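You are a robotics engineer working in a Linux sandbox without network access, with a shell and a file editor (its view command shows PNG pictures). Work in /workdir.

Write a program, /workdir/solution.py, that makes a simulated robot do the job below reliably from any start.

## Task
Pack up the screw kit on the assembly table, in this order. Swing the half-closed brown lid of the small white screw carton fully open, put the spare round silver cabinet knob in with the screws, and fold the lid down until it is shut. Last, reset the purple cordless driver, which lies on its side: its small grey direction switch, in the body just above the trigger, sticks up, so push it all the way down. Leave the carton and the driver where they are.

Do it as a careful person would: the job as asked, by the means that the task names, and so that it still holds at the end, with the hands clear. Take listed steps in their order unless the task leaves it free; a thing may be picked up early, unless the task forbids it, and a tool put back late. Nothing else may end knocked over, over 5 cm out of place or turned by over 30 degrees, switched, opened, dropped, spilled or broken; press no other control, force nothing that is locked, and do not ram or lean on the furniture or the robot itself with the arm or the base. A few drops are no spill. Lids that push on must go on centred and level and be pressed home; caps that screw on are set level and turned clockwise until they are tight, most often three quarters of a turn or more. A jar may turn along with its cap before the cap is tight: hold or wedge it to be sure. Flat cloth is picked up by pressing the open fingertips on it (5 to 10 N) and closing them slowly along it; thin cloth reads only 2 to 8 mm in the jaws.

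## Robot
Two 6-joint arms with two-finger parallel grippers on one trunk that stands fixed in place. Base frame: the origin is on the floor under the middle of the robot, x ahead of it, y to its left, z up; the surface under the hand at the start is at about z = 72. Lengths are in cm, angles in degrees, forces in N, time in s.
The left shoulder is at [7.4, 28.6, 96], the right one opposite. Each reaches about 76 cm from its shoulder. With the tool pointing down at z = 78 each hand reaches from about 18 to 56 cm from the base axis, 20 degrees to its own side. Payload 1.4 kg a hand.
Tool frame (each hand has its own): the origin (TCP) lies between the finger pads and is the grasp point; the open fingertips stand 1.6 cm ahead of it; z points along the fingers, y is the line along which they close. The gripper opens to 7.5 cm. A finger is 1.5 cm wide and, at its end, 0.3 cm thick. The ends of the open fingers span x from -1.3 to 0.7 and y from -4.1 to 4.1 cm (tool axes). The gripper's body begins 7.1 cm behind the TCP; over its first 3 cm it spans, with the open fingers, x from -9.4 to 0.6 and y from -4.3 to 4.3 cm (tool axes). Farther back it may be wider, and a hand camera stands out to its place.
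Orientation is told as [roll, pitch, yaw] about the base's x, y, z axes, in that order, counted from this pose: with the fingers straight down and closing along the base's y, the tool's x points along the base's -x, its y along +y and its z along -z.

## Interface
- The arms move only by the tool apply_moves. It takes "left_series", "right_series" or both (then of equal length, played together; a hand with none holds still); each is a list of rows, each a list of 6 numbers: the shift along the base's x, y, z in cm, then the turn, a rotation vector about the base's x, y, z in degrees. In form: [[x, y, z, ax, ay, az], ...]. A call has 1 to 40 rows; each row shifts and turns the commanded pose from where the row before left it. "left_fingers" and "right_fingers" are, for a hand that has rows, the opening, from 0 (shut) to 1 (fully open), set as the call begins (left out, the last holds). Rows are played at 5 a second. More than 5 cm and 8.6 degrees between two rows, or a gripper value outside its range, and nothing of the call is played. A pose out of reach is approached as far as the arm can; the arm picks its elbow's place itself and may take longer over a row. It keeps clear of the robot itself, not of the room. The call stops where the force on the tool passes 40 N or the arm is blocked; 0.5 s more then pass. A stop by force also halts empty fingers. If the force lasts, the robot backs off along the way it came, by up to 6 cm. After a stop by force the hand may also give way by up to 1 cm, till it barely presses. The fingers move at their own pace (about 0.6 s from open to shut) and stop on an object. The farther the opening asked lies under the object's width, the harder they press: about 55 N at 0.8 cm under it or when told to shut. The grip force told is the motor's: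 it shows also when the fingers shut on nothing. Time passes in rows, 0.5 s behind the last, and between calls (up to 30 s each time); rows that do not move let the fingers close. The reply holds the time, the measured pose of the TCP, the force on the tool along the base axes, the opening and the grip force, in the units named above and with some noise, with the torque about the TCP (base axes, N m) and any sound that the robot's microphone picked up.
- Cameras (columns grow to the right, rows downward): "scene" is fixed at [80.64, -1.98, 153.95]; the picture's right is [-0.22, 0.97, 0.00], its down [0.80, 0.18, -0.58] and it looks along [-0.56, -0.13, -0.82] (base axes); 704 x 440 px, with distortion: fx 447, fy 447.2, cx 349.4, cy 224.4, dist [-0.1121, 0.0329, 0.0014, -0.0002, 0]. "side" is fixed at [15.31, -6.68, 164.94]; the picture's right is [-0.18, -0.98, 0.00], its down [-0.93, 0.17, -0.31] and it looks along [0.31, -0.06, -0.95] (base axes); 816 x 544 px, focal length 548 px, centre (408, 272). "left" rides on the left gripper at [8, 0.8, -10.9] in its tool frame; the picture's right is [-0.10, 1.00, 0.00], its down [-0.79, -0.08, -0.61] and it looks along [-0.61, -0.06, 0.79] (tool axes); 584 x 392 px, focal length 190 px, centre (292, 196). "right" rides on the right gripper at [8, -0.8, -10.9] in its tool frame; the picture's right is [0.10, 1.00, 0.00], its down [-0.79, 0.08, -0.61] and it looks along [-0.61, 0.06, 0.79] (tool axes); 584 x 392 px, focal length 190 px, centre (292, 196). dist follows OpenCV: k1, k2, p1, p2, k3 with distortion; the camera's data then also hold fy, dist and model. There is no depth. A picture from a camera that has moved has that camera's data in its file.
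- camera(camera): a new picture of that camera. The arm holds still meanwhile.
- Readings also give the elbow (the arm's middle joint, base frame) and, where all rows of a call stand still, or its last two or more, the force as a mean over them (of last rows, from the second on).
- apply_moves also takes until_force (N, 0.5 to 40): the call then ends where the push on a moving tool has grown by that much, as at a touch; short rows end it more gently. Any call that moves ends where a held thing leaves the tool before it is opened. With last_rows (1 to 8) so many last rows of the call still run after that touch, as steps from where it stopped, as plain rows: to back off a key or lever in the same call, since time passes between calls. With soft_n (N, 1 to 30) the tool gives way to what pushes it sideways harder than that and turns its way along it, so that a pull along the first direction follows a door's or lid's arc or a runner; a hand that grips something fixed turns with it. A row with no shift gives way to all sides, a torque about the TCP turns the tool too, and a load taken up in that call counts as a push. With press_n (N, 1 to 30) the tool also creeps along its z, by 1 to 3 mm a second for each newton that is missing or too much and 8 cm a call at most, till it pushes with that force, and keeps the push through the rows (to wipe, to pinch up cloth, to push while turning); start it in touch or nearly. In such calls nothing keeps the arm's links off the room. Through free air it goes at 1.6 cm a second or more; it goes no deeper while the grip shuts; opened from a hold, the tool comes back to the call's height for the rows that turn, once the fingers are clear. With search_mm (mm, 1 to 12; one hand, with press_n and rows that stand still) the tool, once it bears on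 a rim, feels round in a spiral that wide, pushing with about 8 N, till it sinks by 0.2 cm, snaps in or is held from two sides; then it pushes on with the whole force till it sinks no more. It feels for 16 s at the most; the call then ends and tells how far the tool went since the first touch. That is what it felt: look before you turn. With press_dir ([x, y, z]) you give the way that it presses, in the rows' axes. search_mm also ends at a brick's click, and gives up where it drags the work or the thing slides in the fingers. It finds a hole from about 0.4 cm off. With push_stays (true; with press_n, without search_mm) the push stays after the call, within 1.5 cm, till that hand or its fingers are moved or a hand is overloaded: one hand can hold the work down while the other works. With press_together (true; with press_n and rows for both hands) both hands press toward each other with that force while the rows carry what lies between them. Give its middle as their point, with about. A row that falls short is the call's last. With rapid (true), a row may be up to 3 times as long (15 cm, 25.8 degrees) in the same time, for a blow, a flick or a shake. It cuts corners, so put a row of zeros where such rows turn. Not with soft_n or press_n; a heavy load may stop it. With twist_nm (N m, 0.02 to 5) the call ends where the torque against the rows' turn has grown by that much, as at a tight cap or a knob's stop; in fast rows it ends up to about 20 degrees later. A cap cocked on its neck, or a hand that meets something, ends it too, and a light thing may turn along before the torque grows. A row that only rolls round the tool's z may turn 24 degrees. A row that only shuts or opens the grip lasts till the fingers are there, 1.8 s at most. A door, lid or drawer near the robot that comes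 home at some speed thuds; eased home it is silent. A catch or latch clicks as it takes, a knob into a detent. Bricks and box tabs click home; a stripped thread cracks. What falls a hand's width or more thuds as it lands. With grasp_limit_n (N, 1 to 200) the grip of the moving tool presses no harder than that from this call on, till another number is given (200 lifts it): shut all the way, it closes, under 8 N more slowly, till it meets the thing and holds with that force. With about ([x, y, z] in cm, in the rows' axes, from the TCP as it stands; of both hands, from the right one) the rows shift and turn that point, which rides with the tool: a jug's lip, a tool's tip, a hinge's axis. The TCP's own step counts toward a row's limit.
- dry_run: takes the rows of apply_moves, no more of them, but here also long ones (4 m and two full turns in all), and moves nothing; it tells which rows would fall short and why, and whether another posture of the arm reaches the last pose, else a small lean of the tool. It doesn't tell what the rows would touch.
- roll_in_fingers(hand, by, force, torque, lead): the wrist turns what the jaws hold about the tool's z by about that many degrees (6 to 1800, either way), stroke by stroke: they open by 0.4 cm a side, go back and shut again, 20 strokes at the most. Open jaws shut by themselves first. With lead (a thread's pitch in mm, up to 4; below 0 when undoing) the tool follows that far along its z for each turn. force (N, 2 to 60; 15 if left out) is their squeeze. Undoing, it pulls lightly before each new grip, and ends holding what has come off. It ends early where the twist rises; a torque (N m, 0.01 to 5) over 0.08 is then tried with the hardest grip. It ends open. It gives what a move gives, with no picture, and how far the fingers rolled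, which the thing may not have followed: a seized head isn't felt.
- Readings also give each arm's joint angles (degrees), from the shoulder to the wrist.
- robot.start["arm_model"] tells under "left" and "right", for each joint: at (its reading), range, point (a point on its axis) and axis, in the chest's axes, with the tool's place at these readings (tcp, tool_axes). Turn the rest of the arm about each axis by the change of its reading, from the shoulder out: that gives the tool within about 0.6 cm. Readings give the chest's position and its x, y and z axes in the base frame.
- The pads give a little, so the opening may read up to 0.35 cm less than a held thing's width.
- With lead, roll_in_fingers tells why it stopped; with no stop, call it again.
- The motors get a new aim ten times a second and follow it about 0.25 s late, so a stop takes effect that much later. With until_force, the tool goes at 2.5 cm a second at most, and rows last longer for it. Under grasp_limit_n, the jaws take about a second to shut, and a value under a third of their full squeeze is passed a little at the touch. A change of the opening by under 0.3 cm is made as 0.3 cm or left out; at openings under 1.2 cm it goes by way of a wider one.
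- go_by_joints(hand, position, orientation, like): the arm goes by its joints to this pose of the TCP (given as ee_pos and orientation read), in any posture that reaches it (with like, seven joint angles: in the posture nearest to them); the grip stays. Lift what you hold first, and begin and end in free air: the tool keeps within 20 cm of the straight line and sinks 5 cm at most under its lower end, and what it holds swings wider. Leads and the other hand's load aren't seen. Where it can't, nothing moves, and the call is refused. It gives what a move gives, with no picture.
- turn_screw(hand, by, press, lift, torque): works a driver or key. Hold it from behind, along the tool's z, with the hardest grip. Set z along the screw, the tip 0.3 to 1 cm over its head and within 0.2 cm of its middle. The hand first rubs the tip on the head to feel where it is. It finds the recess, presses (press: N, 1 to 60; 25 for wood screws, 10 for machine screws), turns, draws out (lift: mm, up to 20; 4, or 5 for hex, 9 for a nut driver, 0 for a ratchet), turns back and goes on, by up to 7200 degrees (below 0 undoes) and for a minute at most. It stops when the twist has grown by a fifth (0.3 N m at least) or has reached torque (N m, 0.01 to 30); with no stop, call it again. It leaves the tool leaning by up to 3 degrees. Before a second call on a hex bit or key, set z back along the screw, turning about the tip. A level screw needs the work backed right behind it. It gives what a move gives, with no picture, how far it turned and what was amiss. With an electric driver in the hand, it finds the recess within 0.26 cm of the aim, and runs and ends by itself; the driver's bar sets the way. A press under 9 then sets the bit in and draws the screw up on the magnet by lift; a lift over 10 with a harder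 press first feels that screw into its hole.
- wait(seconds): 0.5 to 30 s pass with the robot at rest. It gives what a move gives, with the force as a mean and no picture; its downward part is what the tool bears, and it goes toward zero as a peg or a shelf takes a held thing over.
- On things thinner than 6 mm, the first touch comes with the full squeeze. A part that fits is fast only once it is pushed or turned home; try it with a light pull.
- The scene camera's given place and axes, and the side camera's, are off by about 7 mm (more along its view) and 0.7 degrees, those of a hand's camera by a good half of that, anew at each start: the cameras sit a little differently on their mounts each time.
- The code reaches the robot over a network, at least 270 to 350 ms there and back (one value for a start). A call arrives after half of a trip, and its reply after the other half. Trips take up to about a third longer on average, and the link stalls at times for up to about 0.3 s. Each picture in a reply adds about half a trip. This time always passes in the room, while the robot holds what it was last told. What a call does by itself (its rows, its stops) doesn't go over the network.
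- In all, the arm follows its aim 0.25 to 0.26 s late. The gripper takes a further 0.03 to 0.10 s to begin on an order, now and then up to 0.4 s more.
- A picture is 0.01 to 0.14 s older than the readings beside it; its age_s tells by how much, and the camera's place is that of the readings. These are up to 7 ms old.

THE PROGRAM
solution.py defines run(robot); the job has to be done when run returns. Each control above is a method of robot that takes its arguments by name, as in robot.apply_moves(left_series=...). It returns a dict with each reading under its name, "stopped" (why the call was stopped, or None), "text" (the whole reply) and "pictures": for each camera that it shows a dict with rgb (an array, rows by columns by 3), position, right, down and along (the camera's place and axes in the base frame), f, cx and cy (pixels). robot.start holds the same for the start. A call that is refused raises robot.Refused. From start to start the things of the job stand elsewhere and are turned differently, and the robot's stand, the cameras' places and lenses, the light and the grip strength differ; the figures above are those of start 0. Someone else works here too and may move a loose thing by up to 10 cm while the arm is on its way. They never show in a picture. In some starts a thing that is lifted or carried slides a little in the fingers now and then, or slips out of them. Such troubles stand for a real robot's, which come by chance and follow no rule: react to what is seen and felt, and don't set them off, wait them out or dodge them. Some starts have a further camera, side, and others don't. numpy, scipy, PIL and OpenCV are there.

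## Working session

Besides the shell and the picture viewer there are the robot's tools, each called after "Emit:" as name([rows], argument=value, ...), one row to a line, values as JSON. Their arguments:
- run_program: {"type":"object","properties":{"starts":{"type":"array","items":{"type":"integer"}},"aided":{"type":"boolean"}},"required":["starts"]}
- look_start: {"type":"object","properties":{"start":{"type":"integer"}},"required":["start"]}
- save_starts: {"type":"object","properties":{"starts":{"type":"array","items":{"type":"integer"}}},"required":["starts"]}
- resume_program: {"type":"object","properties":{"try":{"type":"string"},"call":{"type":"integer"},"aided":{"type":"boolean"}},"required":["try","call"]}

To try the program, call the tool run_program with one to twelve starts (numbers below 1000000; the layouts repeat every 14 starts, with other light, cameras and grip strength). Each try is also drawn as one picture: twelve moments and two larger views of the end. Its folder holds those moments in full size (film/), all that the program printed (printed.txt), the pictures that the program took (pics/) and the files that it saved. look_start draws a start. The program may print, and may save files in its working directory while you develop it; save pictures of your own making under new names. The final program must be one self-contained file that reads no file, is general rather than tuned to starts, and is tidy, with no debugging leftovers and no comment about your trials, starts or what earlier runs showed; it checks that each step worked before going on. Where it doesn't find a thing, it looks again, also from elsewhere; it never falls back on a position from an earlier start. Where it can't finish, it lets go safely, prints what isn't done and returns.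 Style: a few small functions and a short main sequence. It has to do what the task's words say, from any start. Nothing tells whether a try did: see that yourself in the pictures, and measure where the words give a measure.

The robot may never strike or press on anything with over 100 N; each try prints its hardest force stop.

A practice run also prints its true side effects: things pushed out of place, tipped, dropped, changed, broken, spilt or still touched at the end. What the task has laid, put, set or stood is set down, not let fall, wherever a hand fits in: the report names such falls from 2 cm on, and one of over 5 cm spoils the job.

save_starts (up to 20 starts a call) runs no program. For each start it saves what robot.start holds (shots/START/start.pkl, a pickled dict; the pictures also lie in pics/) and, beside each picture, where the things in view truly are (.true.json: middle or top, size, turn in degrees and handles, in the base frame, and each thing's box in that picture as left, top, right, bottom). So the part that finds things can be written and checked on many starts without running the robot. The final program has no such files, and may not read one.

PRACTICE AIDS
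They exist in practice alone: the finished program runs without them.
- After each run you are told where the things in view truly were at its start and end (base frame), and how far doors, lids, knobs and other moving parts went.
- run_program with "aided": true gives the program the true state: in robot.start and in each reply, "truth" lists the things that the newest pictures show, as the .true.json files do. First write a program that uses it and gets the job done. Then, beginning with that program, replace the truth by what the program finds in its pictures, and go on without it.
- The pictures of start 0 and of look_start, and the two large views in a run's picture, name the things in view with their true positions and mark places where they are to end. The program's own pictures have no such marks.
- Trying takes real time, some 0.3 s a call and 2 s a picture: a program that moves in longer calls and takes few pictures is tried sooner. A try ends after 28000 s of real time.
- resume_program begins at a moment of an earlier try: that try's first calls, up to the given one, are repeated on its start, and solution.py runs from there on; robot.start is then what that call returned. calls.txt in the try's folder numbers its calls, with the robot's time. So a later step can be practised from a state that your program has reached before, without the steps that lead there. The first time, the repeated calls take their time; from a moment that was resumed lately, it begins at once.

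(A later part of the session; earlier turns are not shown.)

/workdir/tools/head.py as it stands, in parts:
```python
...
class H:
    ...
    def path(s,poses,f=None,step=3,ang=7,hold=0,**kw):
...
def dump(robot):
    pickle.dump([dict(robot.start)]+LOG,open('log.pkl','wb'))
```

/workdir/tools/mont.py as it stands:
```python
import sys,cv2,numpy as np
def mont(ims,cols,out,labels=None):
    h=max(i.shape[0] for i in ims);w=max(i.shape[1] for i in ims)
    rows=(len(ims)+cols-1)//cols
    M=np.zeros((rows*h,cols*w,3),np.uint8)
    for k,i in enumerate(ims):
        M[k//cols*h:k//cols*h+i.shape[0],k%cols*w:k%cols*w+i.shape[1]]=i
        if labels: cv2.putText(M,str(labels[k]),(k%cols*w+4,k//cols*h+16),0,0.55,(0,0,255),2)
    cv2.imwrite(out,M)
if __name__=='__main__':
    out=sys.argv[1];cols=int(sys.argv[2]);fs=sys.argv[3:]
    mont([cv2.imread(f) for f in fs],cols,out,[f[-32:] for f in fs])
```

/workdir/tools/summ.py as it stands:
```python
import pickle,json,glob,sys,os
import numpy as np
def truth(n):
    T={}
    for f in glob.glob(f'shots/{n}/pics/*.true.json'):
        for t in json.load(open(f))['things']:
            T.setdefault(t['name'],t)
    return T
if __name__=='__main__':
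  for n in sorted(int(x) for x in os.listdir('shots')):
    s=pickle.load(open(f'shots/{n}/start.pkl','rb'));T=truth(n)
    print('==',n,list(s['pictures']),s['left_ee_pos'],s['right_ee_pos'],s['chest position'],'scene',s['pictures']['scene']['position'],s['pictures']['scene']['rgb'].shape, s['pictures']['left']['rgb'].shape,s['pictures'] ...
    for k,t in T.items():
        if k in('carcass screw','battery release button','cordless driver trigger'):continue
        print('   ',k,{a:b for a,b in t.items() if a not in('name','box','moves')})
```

```bash
cd /workdir; ls runs/002_start0 runs/002_start0/pics | head -30; cut -c1-330 runs/002_start0/printed.txt | head -70; head -5 runs/002_start0/calls.txt | cut -c1-300
```

```text
runs/002_start0:
calls.txt
film
film.png
log.pkl
pics
printed.txt
solution.py

runs/002_start0/pics:
000_left.json
000_left.png
000_right.json
000_right.png
000_scene.json
000_scene.png
000_side.json
000_side.png
002_left.json
002_left.png
003_scene.json
003_scene.png
004_side.json
004_side.png
006_right.json
006_right.png
007_scene.json
007_scene.png
008_side.json
008_side.png
['Refused', 'start']
left cmd [ 30.  25. 100.] err [0.25 0.04 0.03] [0.3 0.  0.4] F [2.2, -1.8, 2.0] gap 7.51 stop None [] t 2.1
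t: 2.1
left_ee_pos: [30.25, 25.04, 100.03]
left_orientation: [0.3, -10.0, 0.3]
left_ft_force: [2.2, -1.8, 2.0]
left_wrist_torque: [0.09, 0.03, 0.07]
left_finger_gap: 7.51
left_grasp_force: 0.1
left_joint angles: [11.1, -4.8, 0.0, 103.6, 71.4, 92.2, 11.2]
left_elbow: [5.81, 29.99, 122.3]
right_ee_pos: [31.65, -23.43, 100.49]
right_orientation: [0.4, 0.1, 0.1]
right_ft_force: [1.0, 0.5, -0.6]
right_wrist_torque: [0.01, -0.01, 0.05]
right_finger_gap: 7.51
right_grasp_force: 0.0
right_joint angles: [12.1, 7.9, 0.0, 90.4, 81.7, 89.5, 12.0]
right_elbow: [11.51, -28.82, 122.1]
left joints allow a turn about the tool's z of: [140.0, -110.0]
chest position: [-0.01, 0.01, 96.0]
chest axes: [[1.0, 0.0, 0.0], [0.0, 1.0, 0.0], [0.0, 0.0, 1.0]]
dict_keys(['stopped', 'text', 't', 'left_ee_pos', 'left_orientation', 'left_ft_force', 'left_wrist_torque', 'left_finger_gap', 'left_grasp_force', 'left_joint angles', 'left_elbow', 'right_ee_pos', 'right_orientation', 'right_ft_force', 'right_wrist_torque', 'right_finger_gap', 'right_grasp_force', 'right_joint angles', 'right_e
taken
right cmd [ 33. -12.  94.] err [-0.16 -0.07  0.29] [ 0.3  0.1 -0.6] F [-2.6, -1.4, 1.6] gap 7.51 stop None [] t 5.8
right cmd [ 37. -11.  92.] err [-0.41 -0.03  0.16] [ 0.   0.1 -0.2] F [-4.4, -2.5, -2.2] gap 7.51 stop None [] t 8.9
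right cmd [ 37. -20.  90.] err [-0.04  0.07 -0.23] [-0.3  0.7  0.2] F [2.7, 1.3, 0.3] gap 7.51 stop None [] t 12.4
right cmd [42. -5. 92.] err [-0.34 -0.18  0.14] [ 0.1  0.2 -0.3] F [-3.9, -3.7, -0.2] gap 7.51 stop None [] t 16.2
right cmd [ 50. -16.  90.] err [ 0.01 -0.03  0.46] [ 0.4 -0.4  0.3] F [-0.7, -0.5, 0.5] gap 7.51 stop None [] t 19.9
right cmd [ 58. -16.  86.] err [-0.18 -0.08  0.37] [-0.2  0.2 -0.5] F [-5.4, -1.4, 0.5] gap 7.51 stop None [] t 23.2
right cmd [ 61. -16.  82.] err [-0.32  0.03  0.41] [-0.3  0.4 -0.4] F [-6.4, -0.5, 0.8] gap 7.51 stop None [] t 26.3
right cmd [52. -3. 84.] err [-0.27  0.02 -0.98] [-0.3  0.7  0.1] F [1.9, 0.5, -2.3] gap 7.51 stop None [] t 30.1
right cmd [54. -2. 79.] err [-0.46  0.07  0.28] [0.  0.3 0.2] F [-4.2, -3.2, 0.9] gap 7.51 stop None [] t 33.1
right cmd [ 45. -10.  95.] err [ 0.35  0.23 -0.05] [ 0.  -0.6 -0.5] F [5.7, 3.7, 2.3] gap 7.51 stop None [] t 36.8
right cmd [40. -5. 95.] err [-0.05 -0.03  0.29] [ 0.4 -0.3  0.5] F [-7.2, -6.7, -3.2] gap 0.0 stop None [] t 38.2
left cmd [40. 12. 90.] err [0.37 0.09 0.45] [-0.1 -0.4  0.4] F [2.3, 0.6, 2.6] gap 7.51 stop None [] t 41.1
left cmd [36.  8. 92.] err [ 0.34  0.22 -0.18] [0.4 0.3 0.4] F [2.4, 1.2, 0.7] gap 7.51 stop None [] t 43.4
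{'stopped': None, 'text': 'right hand would fall short: row 1 (row 1: joint 4 at its end (1 is at the shoulder); short by 30.7 cm and 0.0 degrees; no clear posture reaches the last pose from here)', 'right hand would fall short': 'row 1 (row 1: joint 4 at its end (1 is at the shoulder); short by 30.7 cm and 0.0 degrees; no clear
1 2.1 s apply_moves
2 2.5 s camera
3 2.9 s camera
4 3.4 s camera
5 5.8 s apply_moves
```

View /workdir/runs/002_start0/film.png

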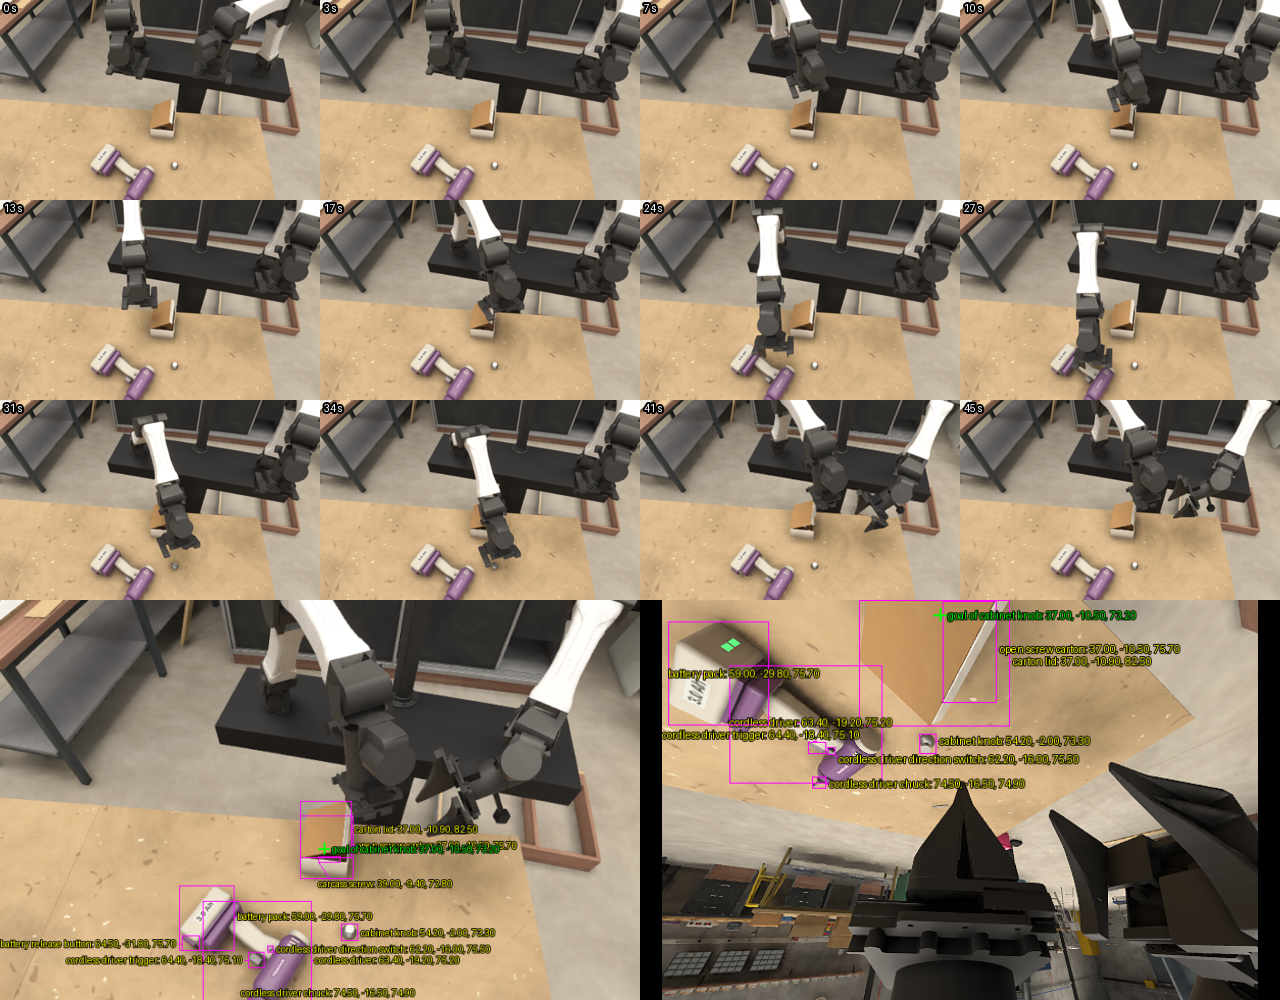

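```bash
cd /workdir; cat > /tmp/t.py <<'E'
import sys;sys.path.insert(0,'tools')
import pickle,cv2
from mont import mont
L=pickle.load(open('runs/002_start0/log.pkl','rb'))
ims=[];lab=[]
for i,r in enumerate(L[1:],1):
    for c,p in r['pictures'].items():
        lid=[t['now'] for t in r['truth'] if t['name']=='carton lid']
        if c in('left','right'):
            print(i,c,r['t'],lid,p['position'],p['age_s']);ims.append(p['rgb'][...,::-1]);lab.append(f'{i} {c}')
print(list(L[5].keys()))
mont(ims[1:13],4,'view/a.png',lab[1:13])
E
python3 /tmp/t.py
```

```text
Traceback (most recent call last):
  File "/tmp/t.py", line 10, in <module>
    print(i,c,r['t'],lid,p['position'],p['age_s']);ims.append(p['rgb'][...,::-1]);lab.append(f'{i} {c}')
              ~^^^^^
KeyError: 't'
```

View /workdir/view/a.png

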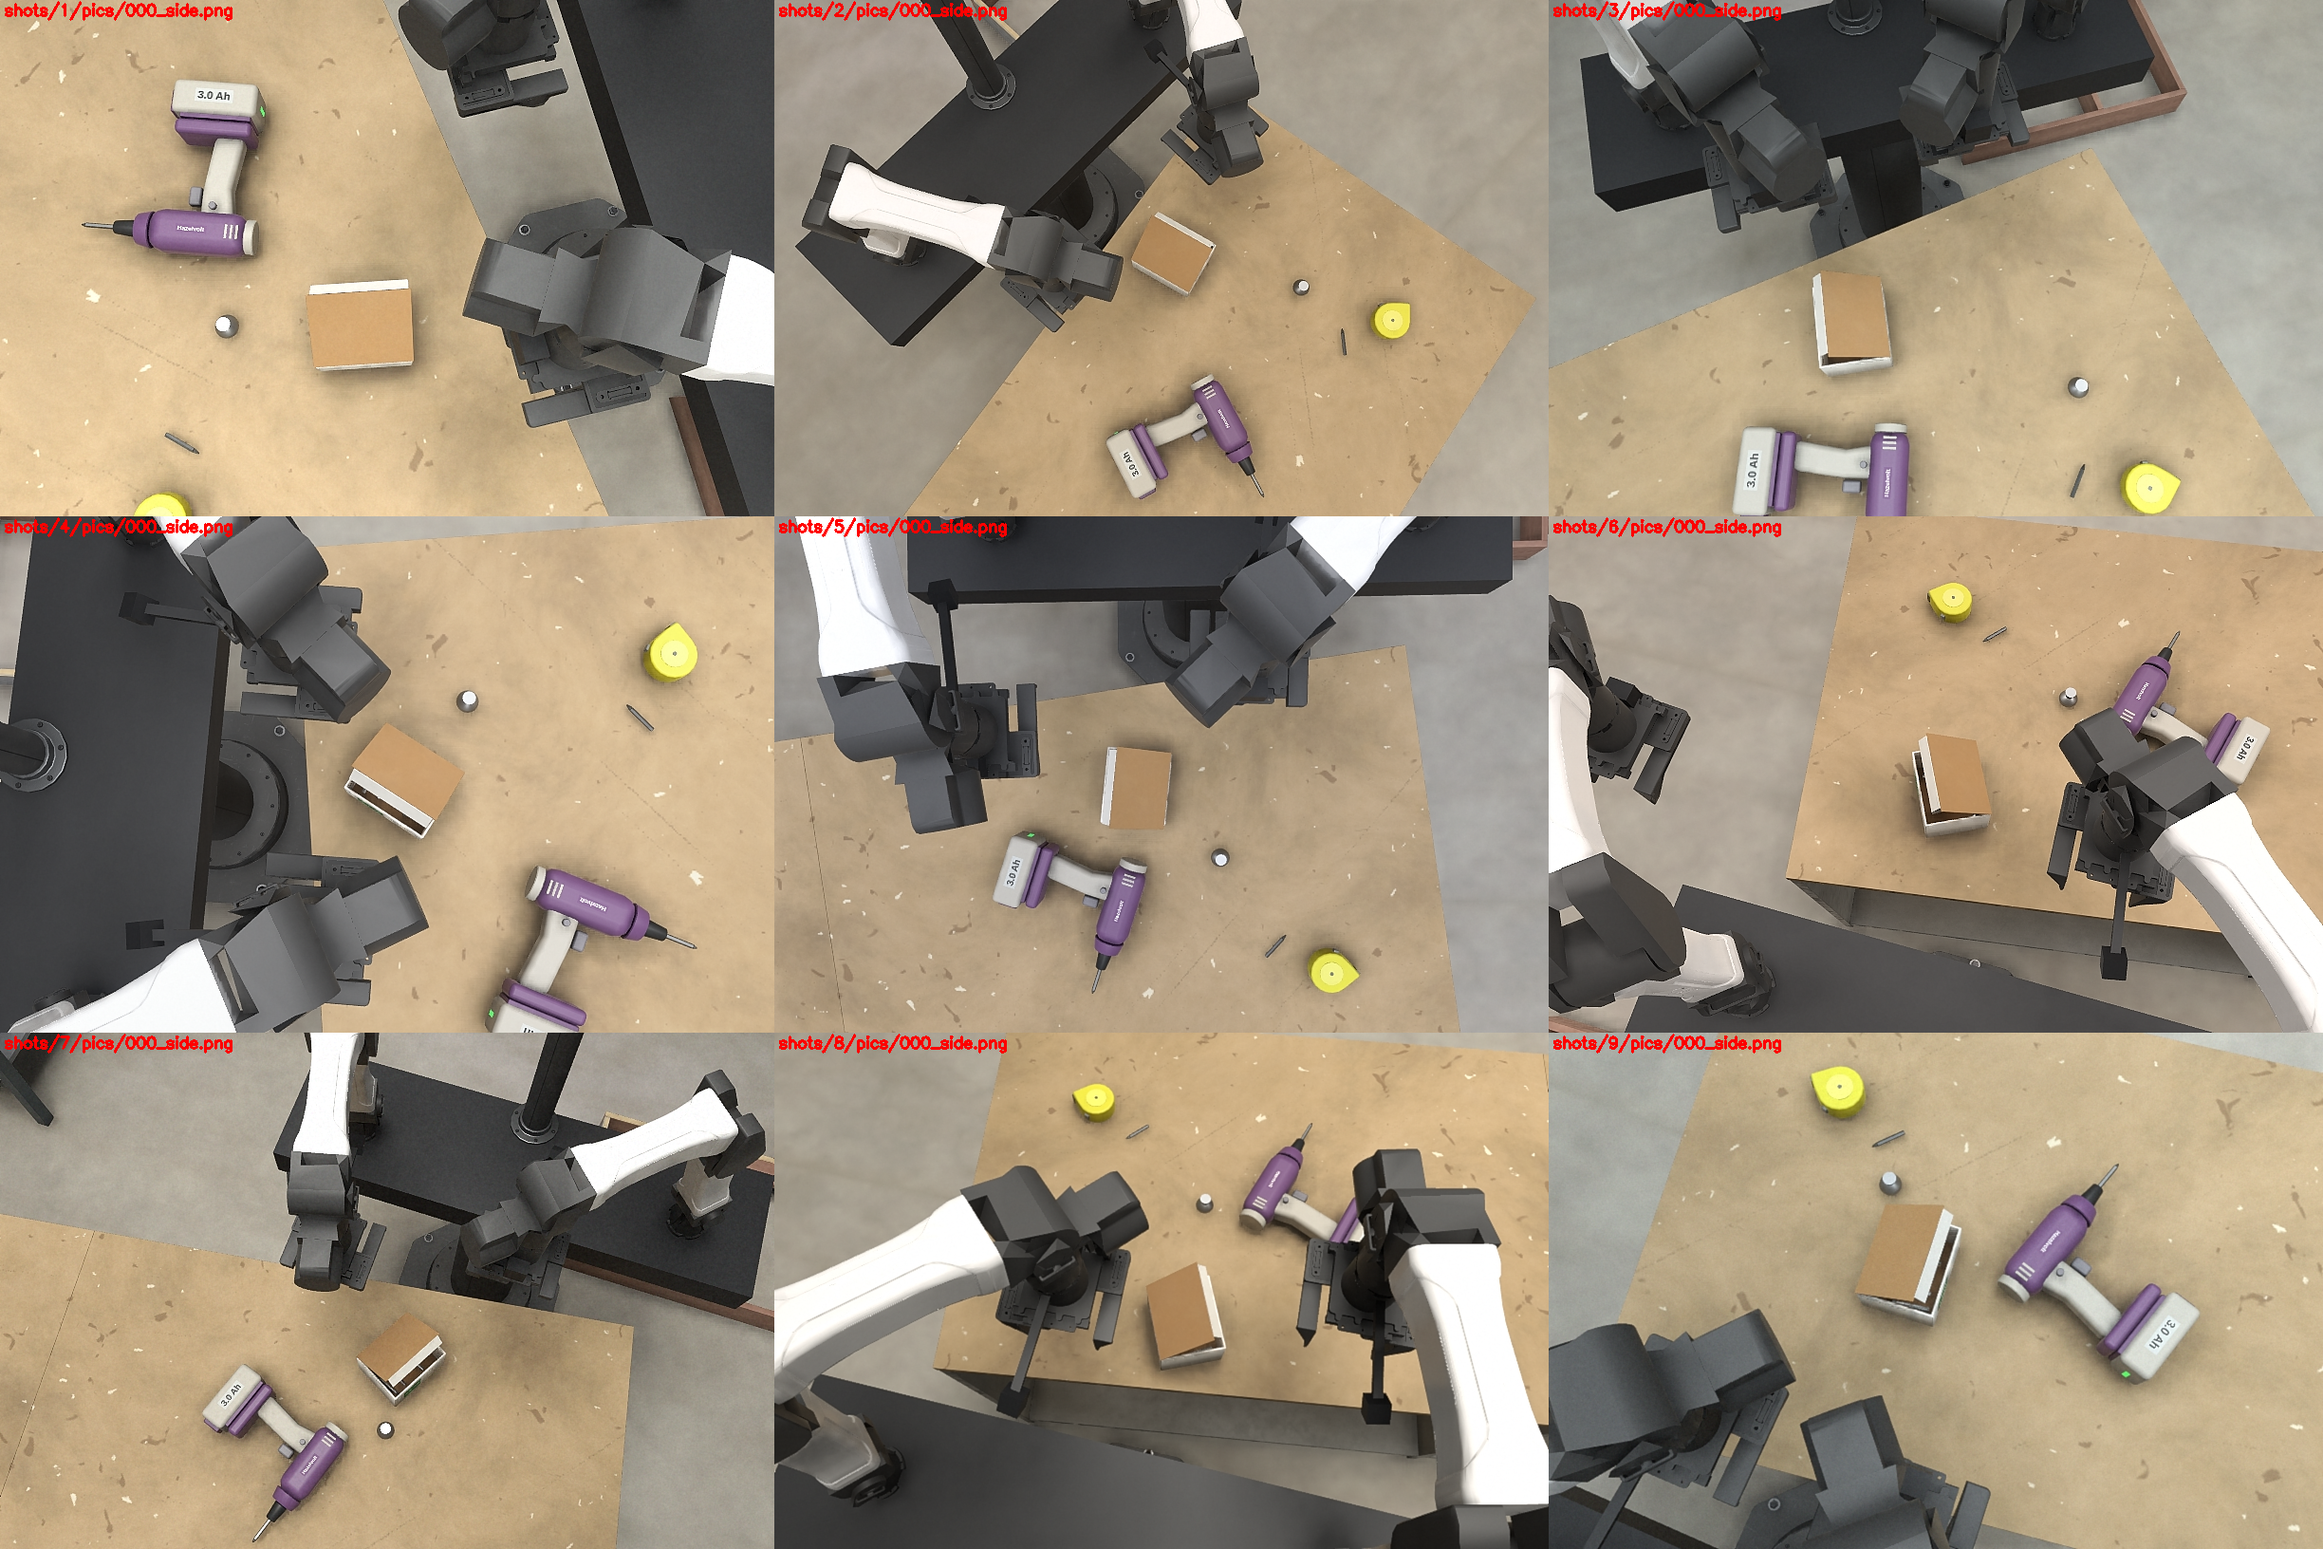

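```bash
cd /workdir; sed -i "s/r\['t'\],//; s/mont(ims\[1:13\],4/mont(ims[1:13],3/" /tmp/t.py; python3 /tmp/t.py
```

```text
1 left [39.8] [ 20.43  25.66 109.42] 0.022
4 right [39.8] [ 25.52 -17.15 104.42] 0.026
7 right [39.8] [ 29.36 -16.09 102.34] 0.036
10 right [39.8] [ 28.74 -22.97 100.07] 0.047
13 right [39.8] [ 32.95 -12.2   99.67] 0.048
16 right [39.8] [ 38.76 -19.93  96.84] 0.036
19 right [39.8] [ 45.68 -20.02  90.76] 0.033
22 right [39.8] [ 48.56 -19.9   86.85] 0.043
25 right [39.8] [41.54 -9.84 88.65] 0.037
28 right [32.4] [43.34 -8.78 84.78] 0.027
31 left [32.1] [34.2  23.97 92.36] 0.031
32 right [32.1] [ 31.26 -11.   103.62] 0.022
33 left [32.1] [32.34 21.09 90.47] 0.04
34 right [32.1] [ 31.26 -11.   103.62] 0.037
['stopped', 'text', 'taken', 'truth', 'pictures', 'tag']
```

View /workdir/view/a.png

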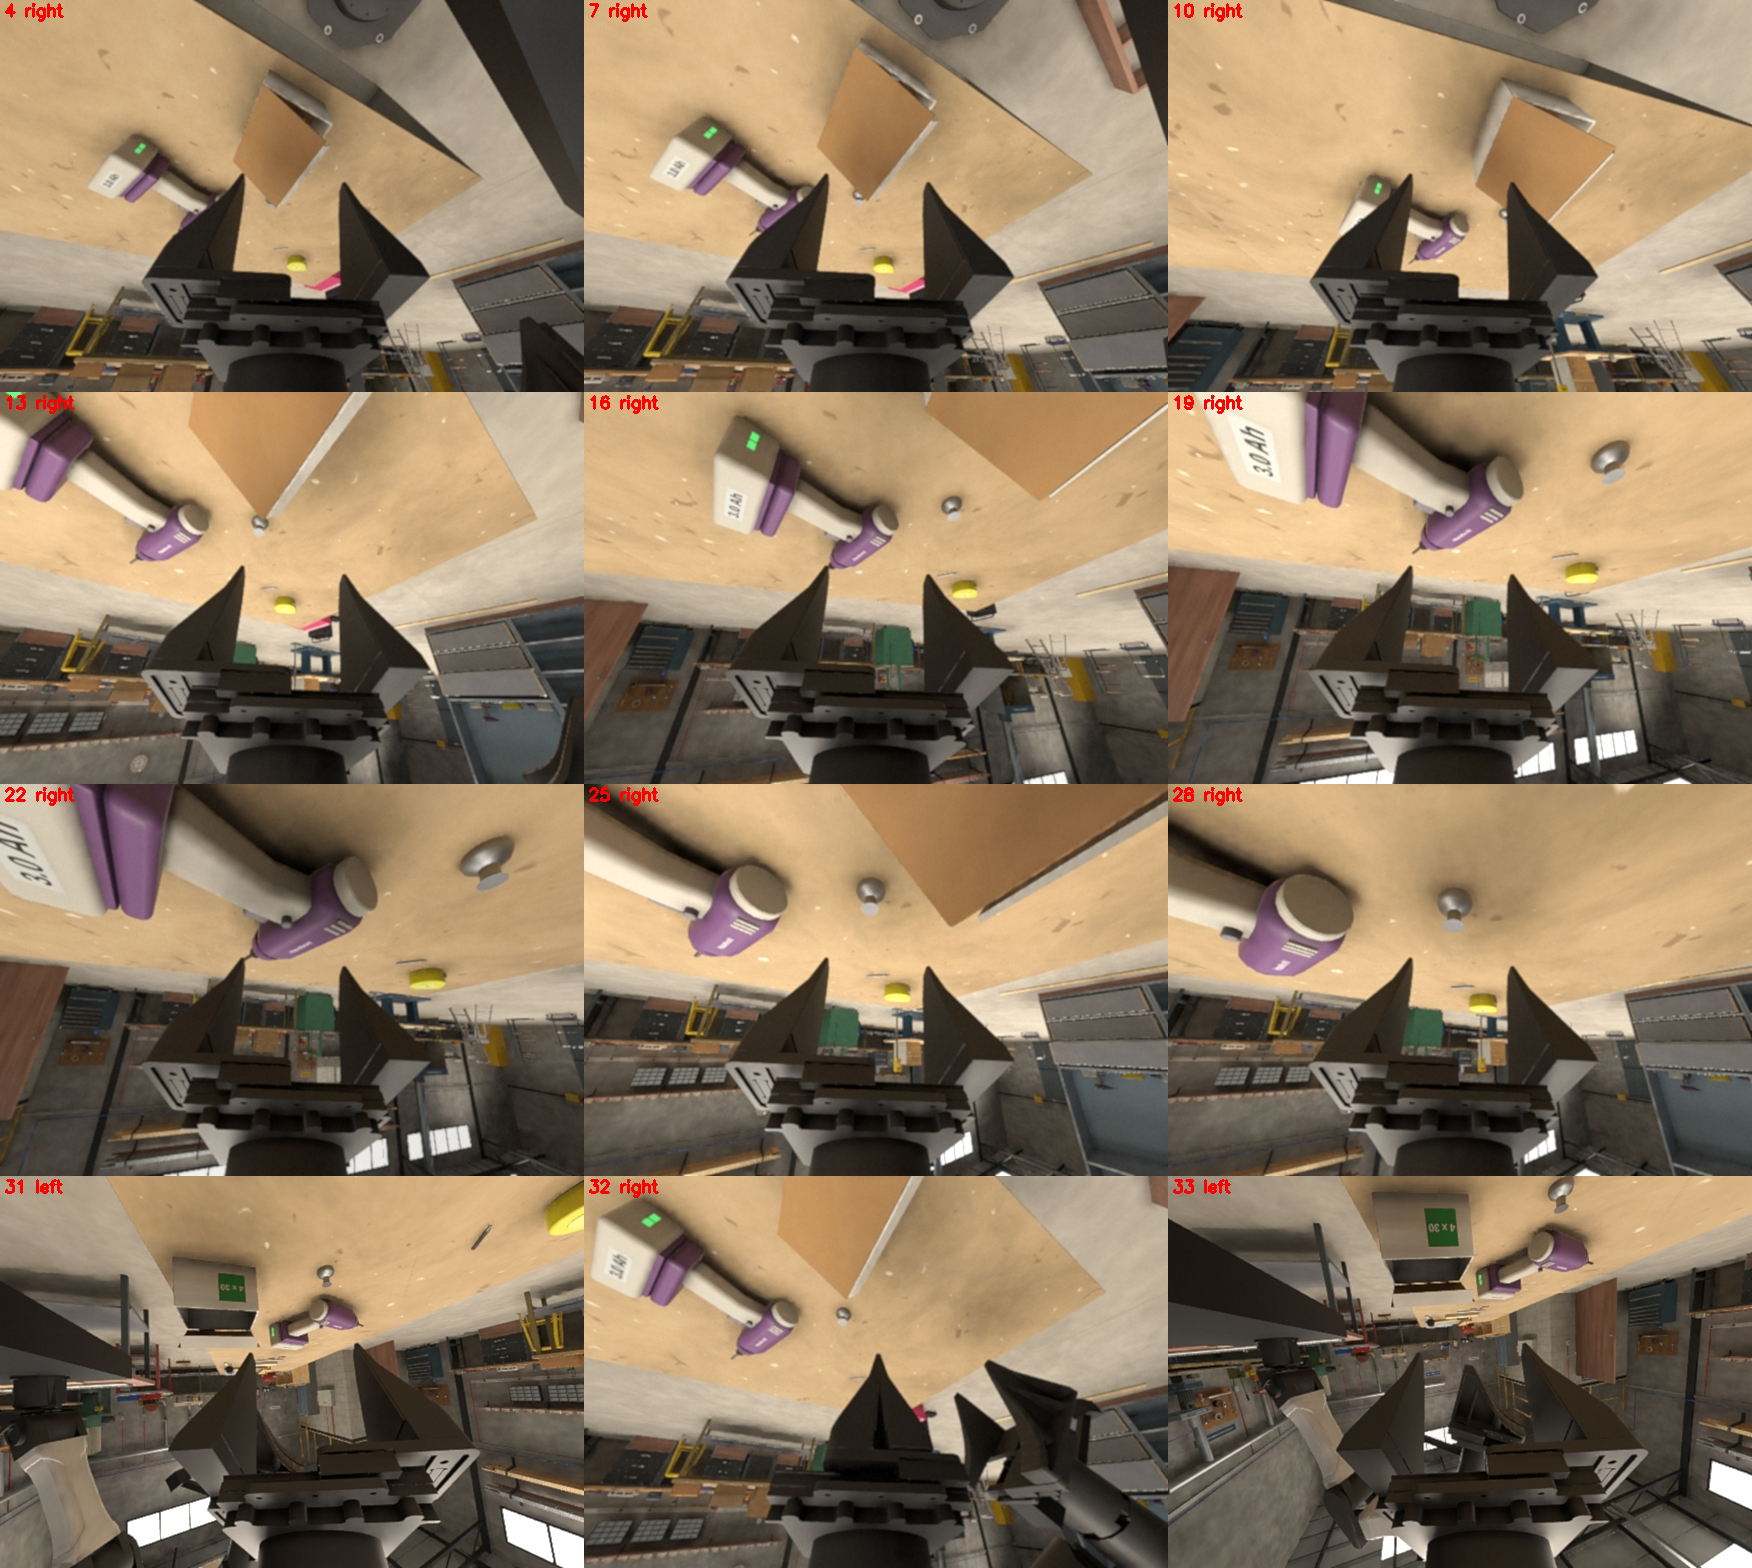

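```bash
cd /workdir; cat > /tmp/t.py <<'E'
import sys;sys.path.insert(0,'tools')
import pickle,cv2
from mont import mont
L=pickle.load(open('runs/002_start0/log.pkl','rb'))
print(L[7]['truth'][:3], L[7]['taken'])
def cr(i,c,x,y,w,h,s):
    return cv2.resize(L[i]['pictures'][c]['rgb'][y:y+h,x:x+w,::-1],None,fx=s,fy=s,interpolation=cv2.INTER_CUBIC)
import numpy as np
g=lambda im:(255*(im/255.)**0.55).astype('uint8')
mont([g(cr(32,'right',220,160,300,200,3)),g(cr(34,'right',220,160,300,200,3)),cr(28,'right',20,60,300,200,3),cr(19,'right',170,10,300,200,3)],2,'view/a.png')
E
python3 /tmp/t.py
```

```text
[{'name': 'carton lid', 'centre': [37.1, -11.3, 83.1], 'handles': [[36.7, -8.0, 85.9]], 'moves': 'turns', 'axis': [0.99, 0.1, 0.0], 'pivot': [37.5, -15.5, 79.6], 'now': 39.8, 'shut_open': [0.0, 170.0]}, {'name': 'cabinet knob', 'centre': [54.2, -2.0, 73.3], 'size': [3.2, 3.2, 2.7], 'yaw': 173.0, 'tilt': 0, 'foot_top_z': [72.0, 74.7]}, {'name': 'open screw carton', 'centre': [37.0, -10.5, 75.7], 'size': [10.0, 12.0, 7.5], 'yaw': -84.0, 'tilt': 0, 'foot_top_z': [72.0, 79.5]}] 
```

View /workdir/view/a.png

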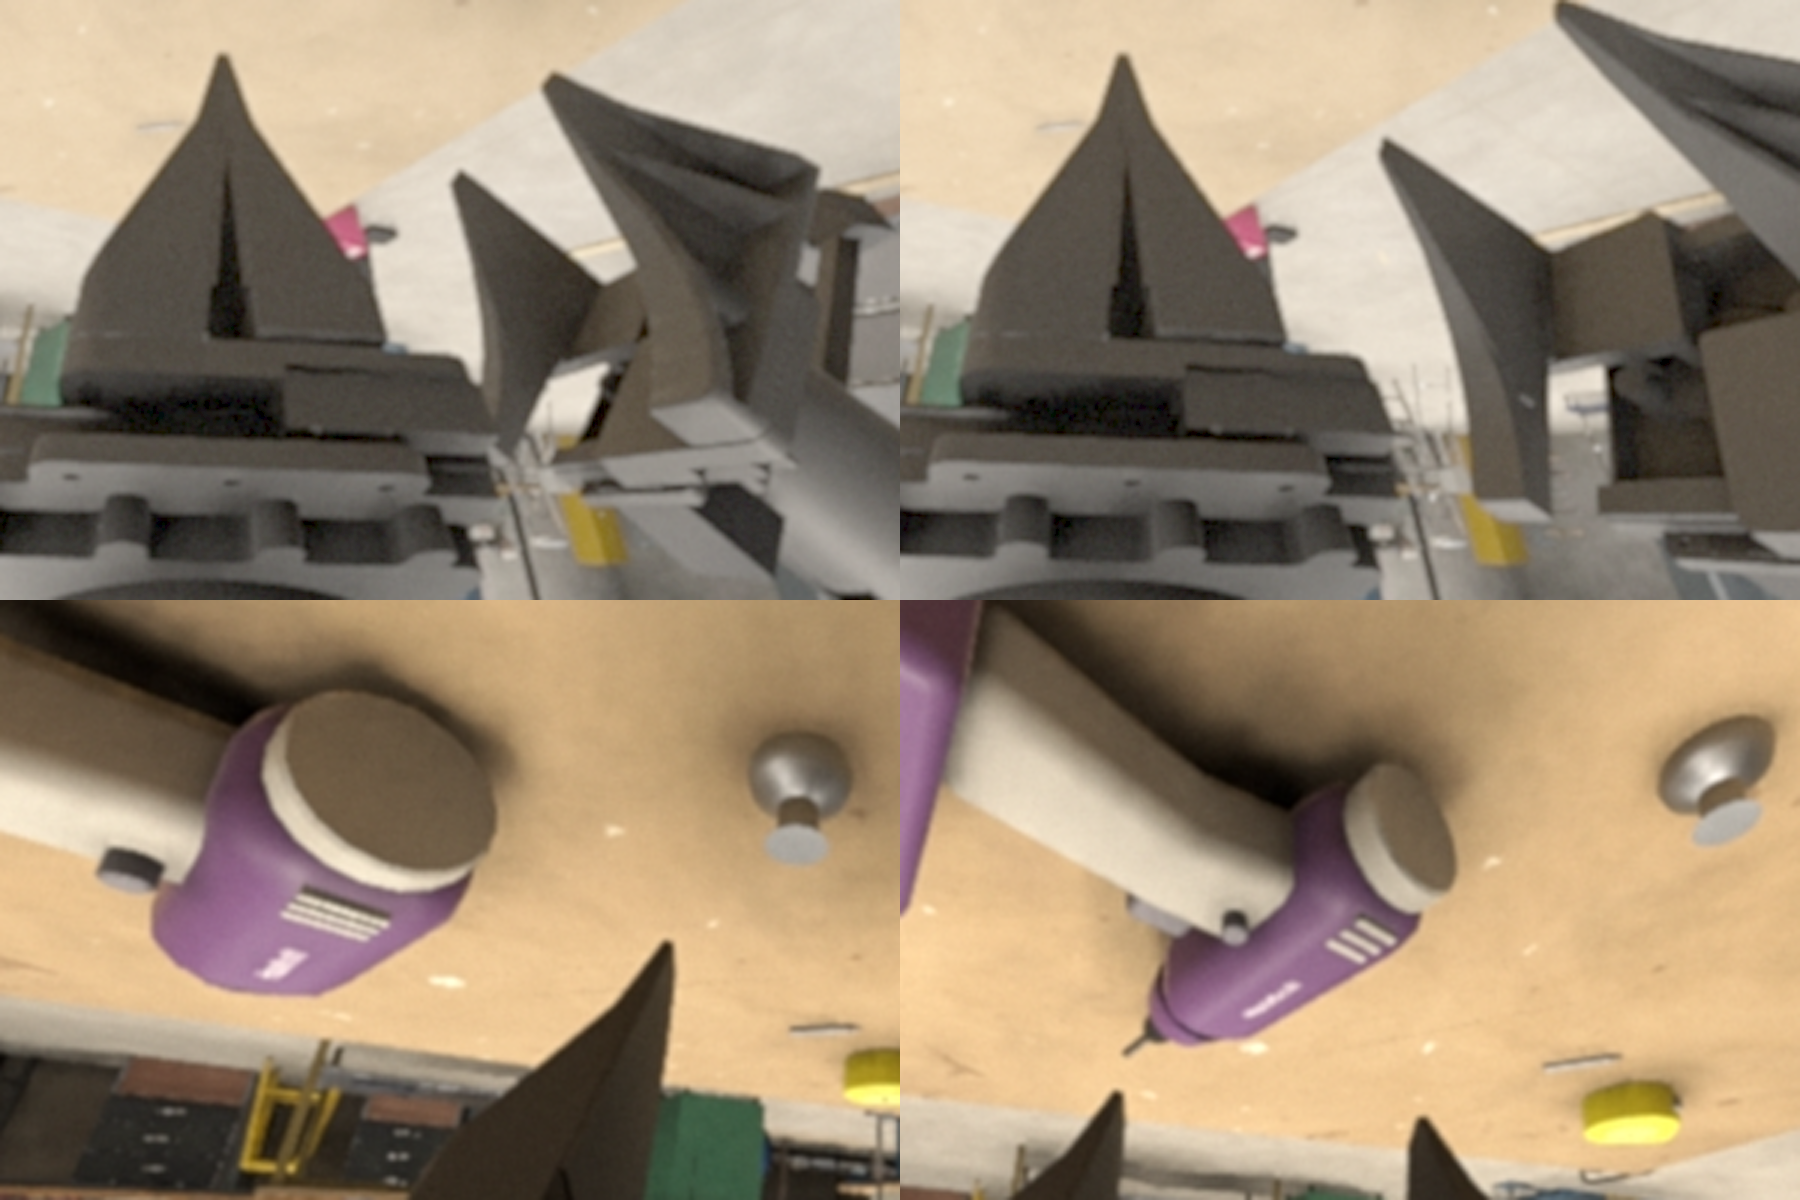

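```bash
cd /workdir; cat > tools/vis.py <<'E'
import numpy as np, cv2, pickle, json, glob
from scipy.spatial.transform import Rotation as Rot
from scipy.optimize import least_squares
from scipy import ndimage as ndi
TABLE=72.
def rv(v): return Rot.from_rotvec(np.asarray(v,float),degrees=True).as_matrix()
class View:
    def __init__(s,p):
        s.rgb=p['rgb'];s.p=np.array(p['position'],float)
        u,_,vt=np.linalg.svd(np.array([p['right'],p['down'],p['along']],float).T);s.R=u@vt
        s.f=np.array([p['f'],p.get('fy',p['f'])]);s.c=np.array([p['cx'],p['cy']])-.5;s.dist=np.array(p.get('dist',np.zeros(5)),float)
    def moved(s,w,t,about=None):
        import copy;v=copy.copy(s);r=rv(w);a=s.p if about is None else about
        v.R=r@s.R;v.p=a+r@(s.p-a)+t;return v
    def project(s,P):
        q=(np.asarray(P,float)-s.p)@s.R;z=np.maximum(q[...,2],1e-3);x,y=q[...,0]/z,q[...,1]/z
        k1,k2,p1,p2,k3=s.dist;r2=np.minimum(x*x+y*y,2.);g=1+r2*(k1+r2*(k2+r2*k3))
        return np.stack([x*g+2*p1*x*y+p2*(r2+2*x*x),y*g+p1*(r2+2*y*y)+2*p2*x*y],-1)*s.f+s.c
    def ray(s,uv):
        K=np.array([[s.f[0],0,s.c[0]],[0,s.f[1],s.c[1]],[0,0,1]])
        n=cv2.undistortPoints(np.asarray(uv,float).reshape(-1,1,2),K,s.dist).reshape(-1,2)
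        return (np.c_[n,np.ones(len(n))]@s.R.T).reshape(np.shape(uv)[:-1]+(3,))
    def plane(s,uv,z):
        d=s.ray(uv);return s.p+d*((z-s.p[2])/d[...,2])[...,None]
def sample(im,uv):
    uv=np.asarray(uv,np.float32);sh=uv.shape[:-1];m=uv.reshape(-1,2);n=len(m);pad=(-n)%1000
    m=np.r_[m,np.zeros((pad,2),np.float32)].reshape(-1,1000,2)
    o=cv2.remap(im,m,None,cv2.INTER_LINEAR,borderMode=cv2.BORDER_REPLICATE)
    return o.reshape((-1,)+im.shape[2:])[:n].reshape(sh+im.shape[2:])
DIM=np.array([10.,12.,9.85,2.0,11.4,0.,7.5,0.])
def carton_faces(x,y,yaw,lid,D=None):
    Ll,Wl,Lf,Hf,Wf,af,H,n0=DIM if D is None else D
    c,s=np.cos(np.radians(lid)),np.sin(np.radians(lid))
    Lp=lambda r,w,n:[-5+r*c-(n+n0)*s,w,7.6+r*s+(n+n0)*c]
    k=[(5,-6),(5,6),(-5,6),(-5,-6)]
    F=[[[*k[i],0],[*k[(i+1)%4],0],[*k[(i+1)%4],H],[*k[i],H]] for i in range(4)]
    F.append([Lp(0,-Wl/2,0),Lp(Ll,-Wl/2,0),Lp(Ll,Wl/2,0),Lp(0,Wl/2,0)])
    F.append([Lp(Lf,-Wf/2,0),Lp(Lf+af,-Wf/2,-Hf),Lp(Lf+af,Wf/2,-Hf),Lp(Lf,Wf/2,0)])
    return np.array(F)@rv([0,0,yaw]).T+[x,y,TABLE]
def hidden(eye,P,F):
    o,a,b=F[:,0],F[:,1]-F[:,0],F[:,3]-F[:,0];n=np.cross(a,b);d=P-eye
    t=((o-eye)*n).sum(1)/(d@n.T+1e-9);h=eye+t[...,None]*d[:,None]-o
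    u,v=(h*a).sum(2)/(a*a).sum(1),(h*b).sum(2)/(b*b).sum(1)
    return ((t>0)&((1-t)*np.linalg.norm(d,axis=1)[:,None]>.35)&(abs(u-.5)<.51)&(abs(v-.5)<.51)).any(1)
EDGES=[(f,i) for f in range(4) for i in (0,1,2)]+[(4,0),(4,1),(4,2),(5,0),(5,1),(5,2)]
def edge_points(F):
    P=[];T=[]
    for f,i in EDGES:
        a,b=F[f,i],F[f,(i+1)%4];n=3 if (f==5 and i!=1) else 14
        t=(np.arange(n)+1)/(n+1);P.append(a+t[:,None]*(b-a));T.append(np.tile((b-a)/np.linalg.norm(b-a),(n,1)))
    return np.concatenate(P),np.concatenate(T)
def feat(rgb):
    l=np.log(rgb.astype(np.float32)+12);return np.dstack([l.mean(2),2.5*(l[...,0]-l[...,1]),2*(l[...,2]-l[...,1])])
def match(v,F,reach,im):
    P,T=edge_points(F);uv=v.project(P);t=v.project(P+.05*T)-uv;n=t[:,::-1]*[1,-1]/np.linalg.norm(t,axis=1)[:,None]
    h,w=im.shape[:2];ok=~hidden(v.p,P,F)&(uv>3).all(1)&(uv<[w-4,h-4]).all(1)
    s=np.arange(-reach-1,reach+1.01,.25);tt=n[:,::-1]*[1,-1]
    pr=sum(sample(im,uv[:,None]+s[:,None]*n[:,None]+k*tt[:,None]) for k in(-1.5,0,1.5))/3
    g=np.linalg.norm(ndi.gaussian_filter1d(pr,3,axis=1,order=1),axis=2)*4
    pk=(g>=np.roll(g,1,1))&(g>=np.roll(g,-1,1));pk[:,:3]=pk[:,-3:]=False
    sc=np.minimum(g,.08)*pk*np.exp(-.5*(s/reach*1.2)**2);j=sc.argmax(1);gg=g[np.arange(len(g)),j]
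    ok&=(sc.max(1)>0)&(gg>.015)
    return ok,uv+s[j][:,None]*n,n,np.minimum(gg/.06,1)
def draw(v,F,scale=3,box=None):
    P,_=edge_points(F);uv=v.project(P)[~hidden(v.p,P,F)]
    lo=np.maximum(uv.min(0)-15,0).astype(int);hi=(uv.max(0)+15).astype(int)
    im=v.rgb[lo[1]:hi[1],lo[0]:hi[0],::-1];scale=420/max(im.shape[:2])
    im=cv2.resize(im,None,fx=scale,fy=scale,interpolation=cv2.INTER_CUBIC)
    for p in (uv-lo+.5)*scale-.5: cv2.circle(im,tuple((p*8).astype(int)),8,(255,0,0),-1,cv2.LINE_AA,3)
    return im
def true_carton(T):
    T={t['name']:t for t in T}
    if 'open screw carton' not in T or 'carton lid' not in T:return None
    c=T['open screw carton'];return [*c['centre'][:2],c['yaw']+180,T['carton lid']['now']]
def fitcam(v,C,sig=(4,.7),about=None,reaches=(10,7,5,3,2,2),x0=None):
    x=np.zeros(6) if x0 is None else np.array(x0,float);im=feat(v.rgb);F=carton_faces(*C);P,_=edge_points(F);S=np.repeat(sig,3)
    for r in reaches:
        ok,uv,n,w=match(v.moved(x[:3],x[3:],about),F,r,im)
        f=lambda x:np.r_[(((v.moved(x[:3],x[3:],about).project(P)-uv)*n).sum(1)*w)[ok],x/S*.5]
        o=least_squares(f,x,loss='cauchy',f_scale=r/4);x=o.x
    return x,(abs(o.fun[:-6])<.7).sum()/(~hidden(v.p,P,F)).sum()
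E
cat > /tmp/t.py <<'E'
import sys;sys.path.insert(0,'tools')
from vis import *
from mont import mont
from summ import truth
ims=[];obs=[]
for n in range(20):
    s=pickle.load(open(f'shots/{n}/start.pkl','rb'));C=true_carton(truth(n).values())
    for c in('scene','side'):
        v=View(s['pictures'][c]);F=carton_faces(*C)
        best=max((fitcam(v,C,(.5,.5),x0=[*(v.R@[a,b,0]),0,0,0],reaches=(5,3,2,2)) for a in(-.7,0,.7) for b in(-.7,0,.7)),key=lambda t:t[1])
        x=best[0];v2=v.moved(x[:3],x[3:]);cc=np.array([*C[:2],80])
        print(n,c,x.round(2),round(best[1],2),(v.plane(v2.project(cc),80)-cc).round(2))
        obs.append((v,C,x,best[1]))
        if c=='scene':ims.append(draw(v2,F))
pickle.dump(obs,open('/tmp/obs.pkl','wb'))
mont(ims[:12],4,'view/a.png')
E
time python3 /tmp/t.py
```

```text
0 scene [-0.75  0.34  0.61  0.47  0.75  0.08] 0.84 [0.14 0.74 0.  ]
0 side [ 0.18  0.05  0.29  0.16 -0.04  0.09] 0.81 [-0.12 -0.33  0.  ]
1 scene [-1.23 -0.78 -0.24 -1.22  0.67  0.73] 0.78 [-0.19  0.87  0.  ]
1 side [-0.04  0.05 -0.57  0.22 -0.17 -0.66] 0.8 [-0.02  0.15  0.  ]
2 scene [-0.24 -0.17  0.08  0.19 -1.35  0.38] 0.68 [-0.24  1.72  0.  ]
2 side [ 1.16 -0.08  0.26 -0.27 -4.81 14.18] 0.69 [ 1.66 -0.11  0.  ]
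3 scene [ 0.49 -0.32  0.58  0.77 -2.89 -0.61] 0.84 [-0.56  2.38  0.  ]
3 side [ 0.23 -0.02  0.3   0.33  0.1   0.33] 0.75 [-0.31 -0.29  0.  ]
4 scene [ 0.82 -0.21  0.19  0.71 -1.78 -0.98] 0.84 [-0.75  1.1   0.  ]
4 side [-1.07 -0.52  0.83 -1.21  1.46 -0.79] 0.7 [0.54 0.28 0.  ]
5 scene [-0.63  0.36  1.18  1.25  1.16 -1.01] 0.7 [-1.44  0.81  0.  ]
5 side [-0.34 -0.1   0.01  0.31  0.21  0.48] 0.77 [-0.48  0.35  0.  ]
6 scene [ 0.56 -0.99 -0.21 -0.07  0.2   0.6 ] 0.81 [-1.63 -1.37  0.  ]
6 side [ 0.01  0.16 -0.24  0.3  -0.49  0.73] 0.72 [-0.26  0.57  0.  ]
7 scene [-0.17  0.1  -0.92 -0.28 -0.77 -0.27] 0.62 [1.15 0.81 0.  ]
7 side [ 0.08 -2.69  0.15 -3.74 -0.06  1.75] 0.76 [-1.8  -0.02  0.  ]
8 scene [ 0.76  0.94  1.1   1.35  0.46 -0.94] 0.89 [ 0.33 -0.03  0.  ]
8 side [ 0.22 -0.03  0.39 -0.31 -0.52 -0.44] 0.73 [0.41 0.01 0.  ]
9 scene [ 0.22  0.43 -0.    0.31 -0.27 -1.27] 0.74 [-0.6  -0.01  0.  ]
9 side [-0.37  0.02 -0.44  1.62  1.34 -4.19] 0.7 [-0.74 -0.11  0.  ]
10 scene [-0.53  0.45  0.21  2.25  1.14 -1.71] 0.82 [-2.4  0.1  0. ]
10 side [-0.94 -1.96  0.13 -2.79  1.07 -1.43] 0.81 [-0.37  0.41  0.  ]
11 scene [ 0.14 -0.32  0.28 -2.12 -0.46 -0.69] 0.78 [2.23 0.4  0.  ]
11 side [-4.08  1.36  0.23  2.33  5.43  3.18] 0.67 [-0.67  1.47  0.  ]
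12 scene [-1.29  0.57 -0.97 -0.29  2.68 -0.65] 0.77 [ 1.76 -0.65  0.  ]
12 side [ 0.35  0.45  0.4   0.58 -0.37 -0.09] 0.8 [ 0.27 -0.27  0.  ]
13 scene [ 0.25  0.16  0.9   1.81 -0.42  0.64] 0.74 [-0.16  0.78  0.  ]
13 side [-0.23  0.41 -0.23  0.8   0.47 -0.81] 0.66 [-0.07  0.1   0.  ]
14 scene [-0.37  0.54  0.04  0.2  -0.03  0.22] 0.71 [1.88 0.34 0.  ]
14 side [ 0.8  -1.12  0.82 -4.09 -1.6  -1.33] 0.72 [ 1.03 -0.24  0.  ]
15 scene [-0.12  0.74  0.29  0.58 -0.83 -0.17] 0.85 [0.74 1.09 0.  ]
15 side [-1.63 -1.5  -0.48 -2.22  2.42 -0.67] 0.76 [-0.14  0.13  0.  ]
16 scene [ 0.03  0.7  -1.14  1.88 -1.42 -1.3 ] 0.8 [-1.58 -0.11  0.  ]
16 side [-1.44 -1.74 -0.13 -3.73  1.89 -3.85] 0.76 [0.34 0.08 0.  ]
17 scene [-0.26  0.16  0.18  0.18  0.08  0.01] 0.74 [0.14 0.3  0.  ]
17 side [-0.05  0.27  0.4   0.11  0.15  0.66] 0.81 [0.59 0.09 0.  ]
18 scene [-0.55  0.16  0.62  0.61  0.08 -0.18] 0.77 [-0.33  1.28  0.  ]
18 side [-3.65 -1.25  1.9  -0.11  6.98  5.77] 0.67 [-0.8   0.36  0.  ]
19 scene [-0.49  0.35  0.76  1.45 -0.05 -0.23] 0.87 [-0.97  1.25  0.  ]
19 side [-0.23  0.14  0.09  0.21  1.33 -0.63] 0.77 [ 0.26 -1.03  0.  ]
real	0m19.212s
user	0m17.911s
sys	0m1.222s
```

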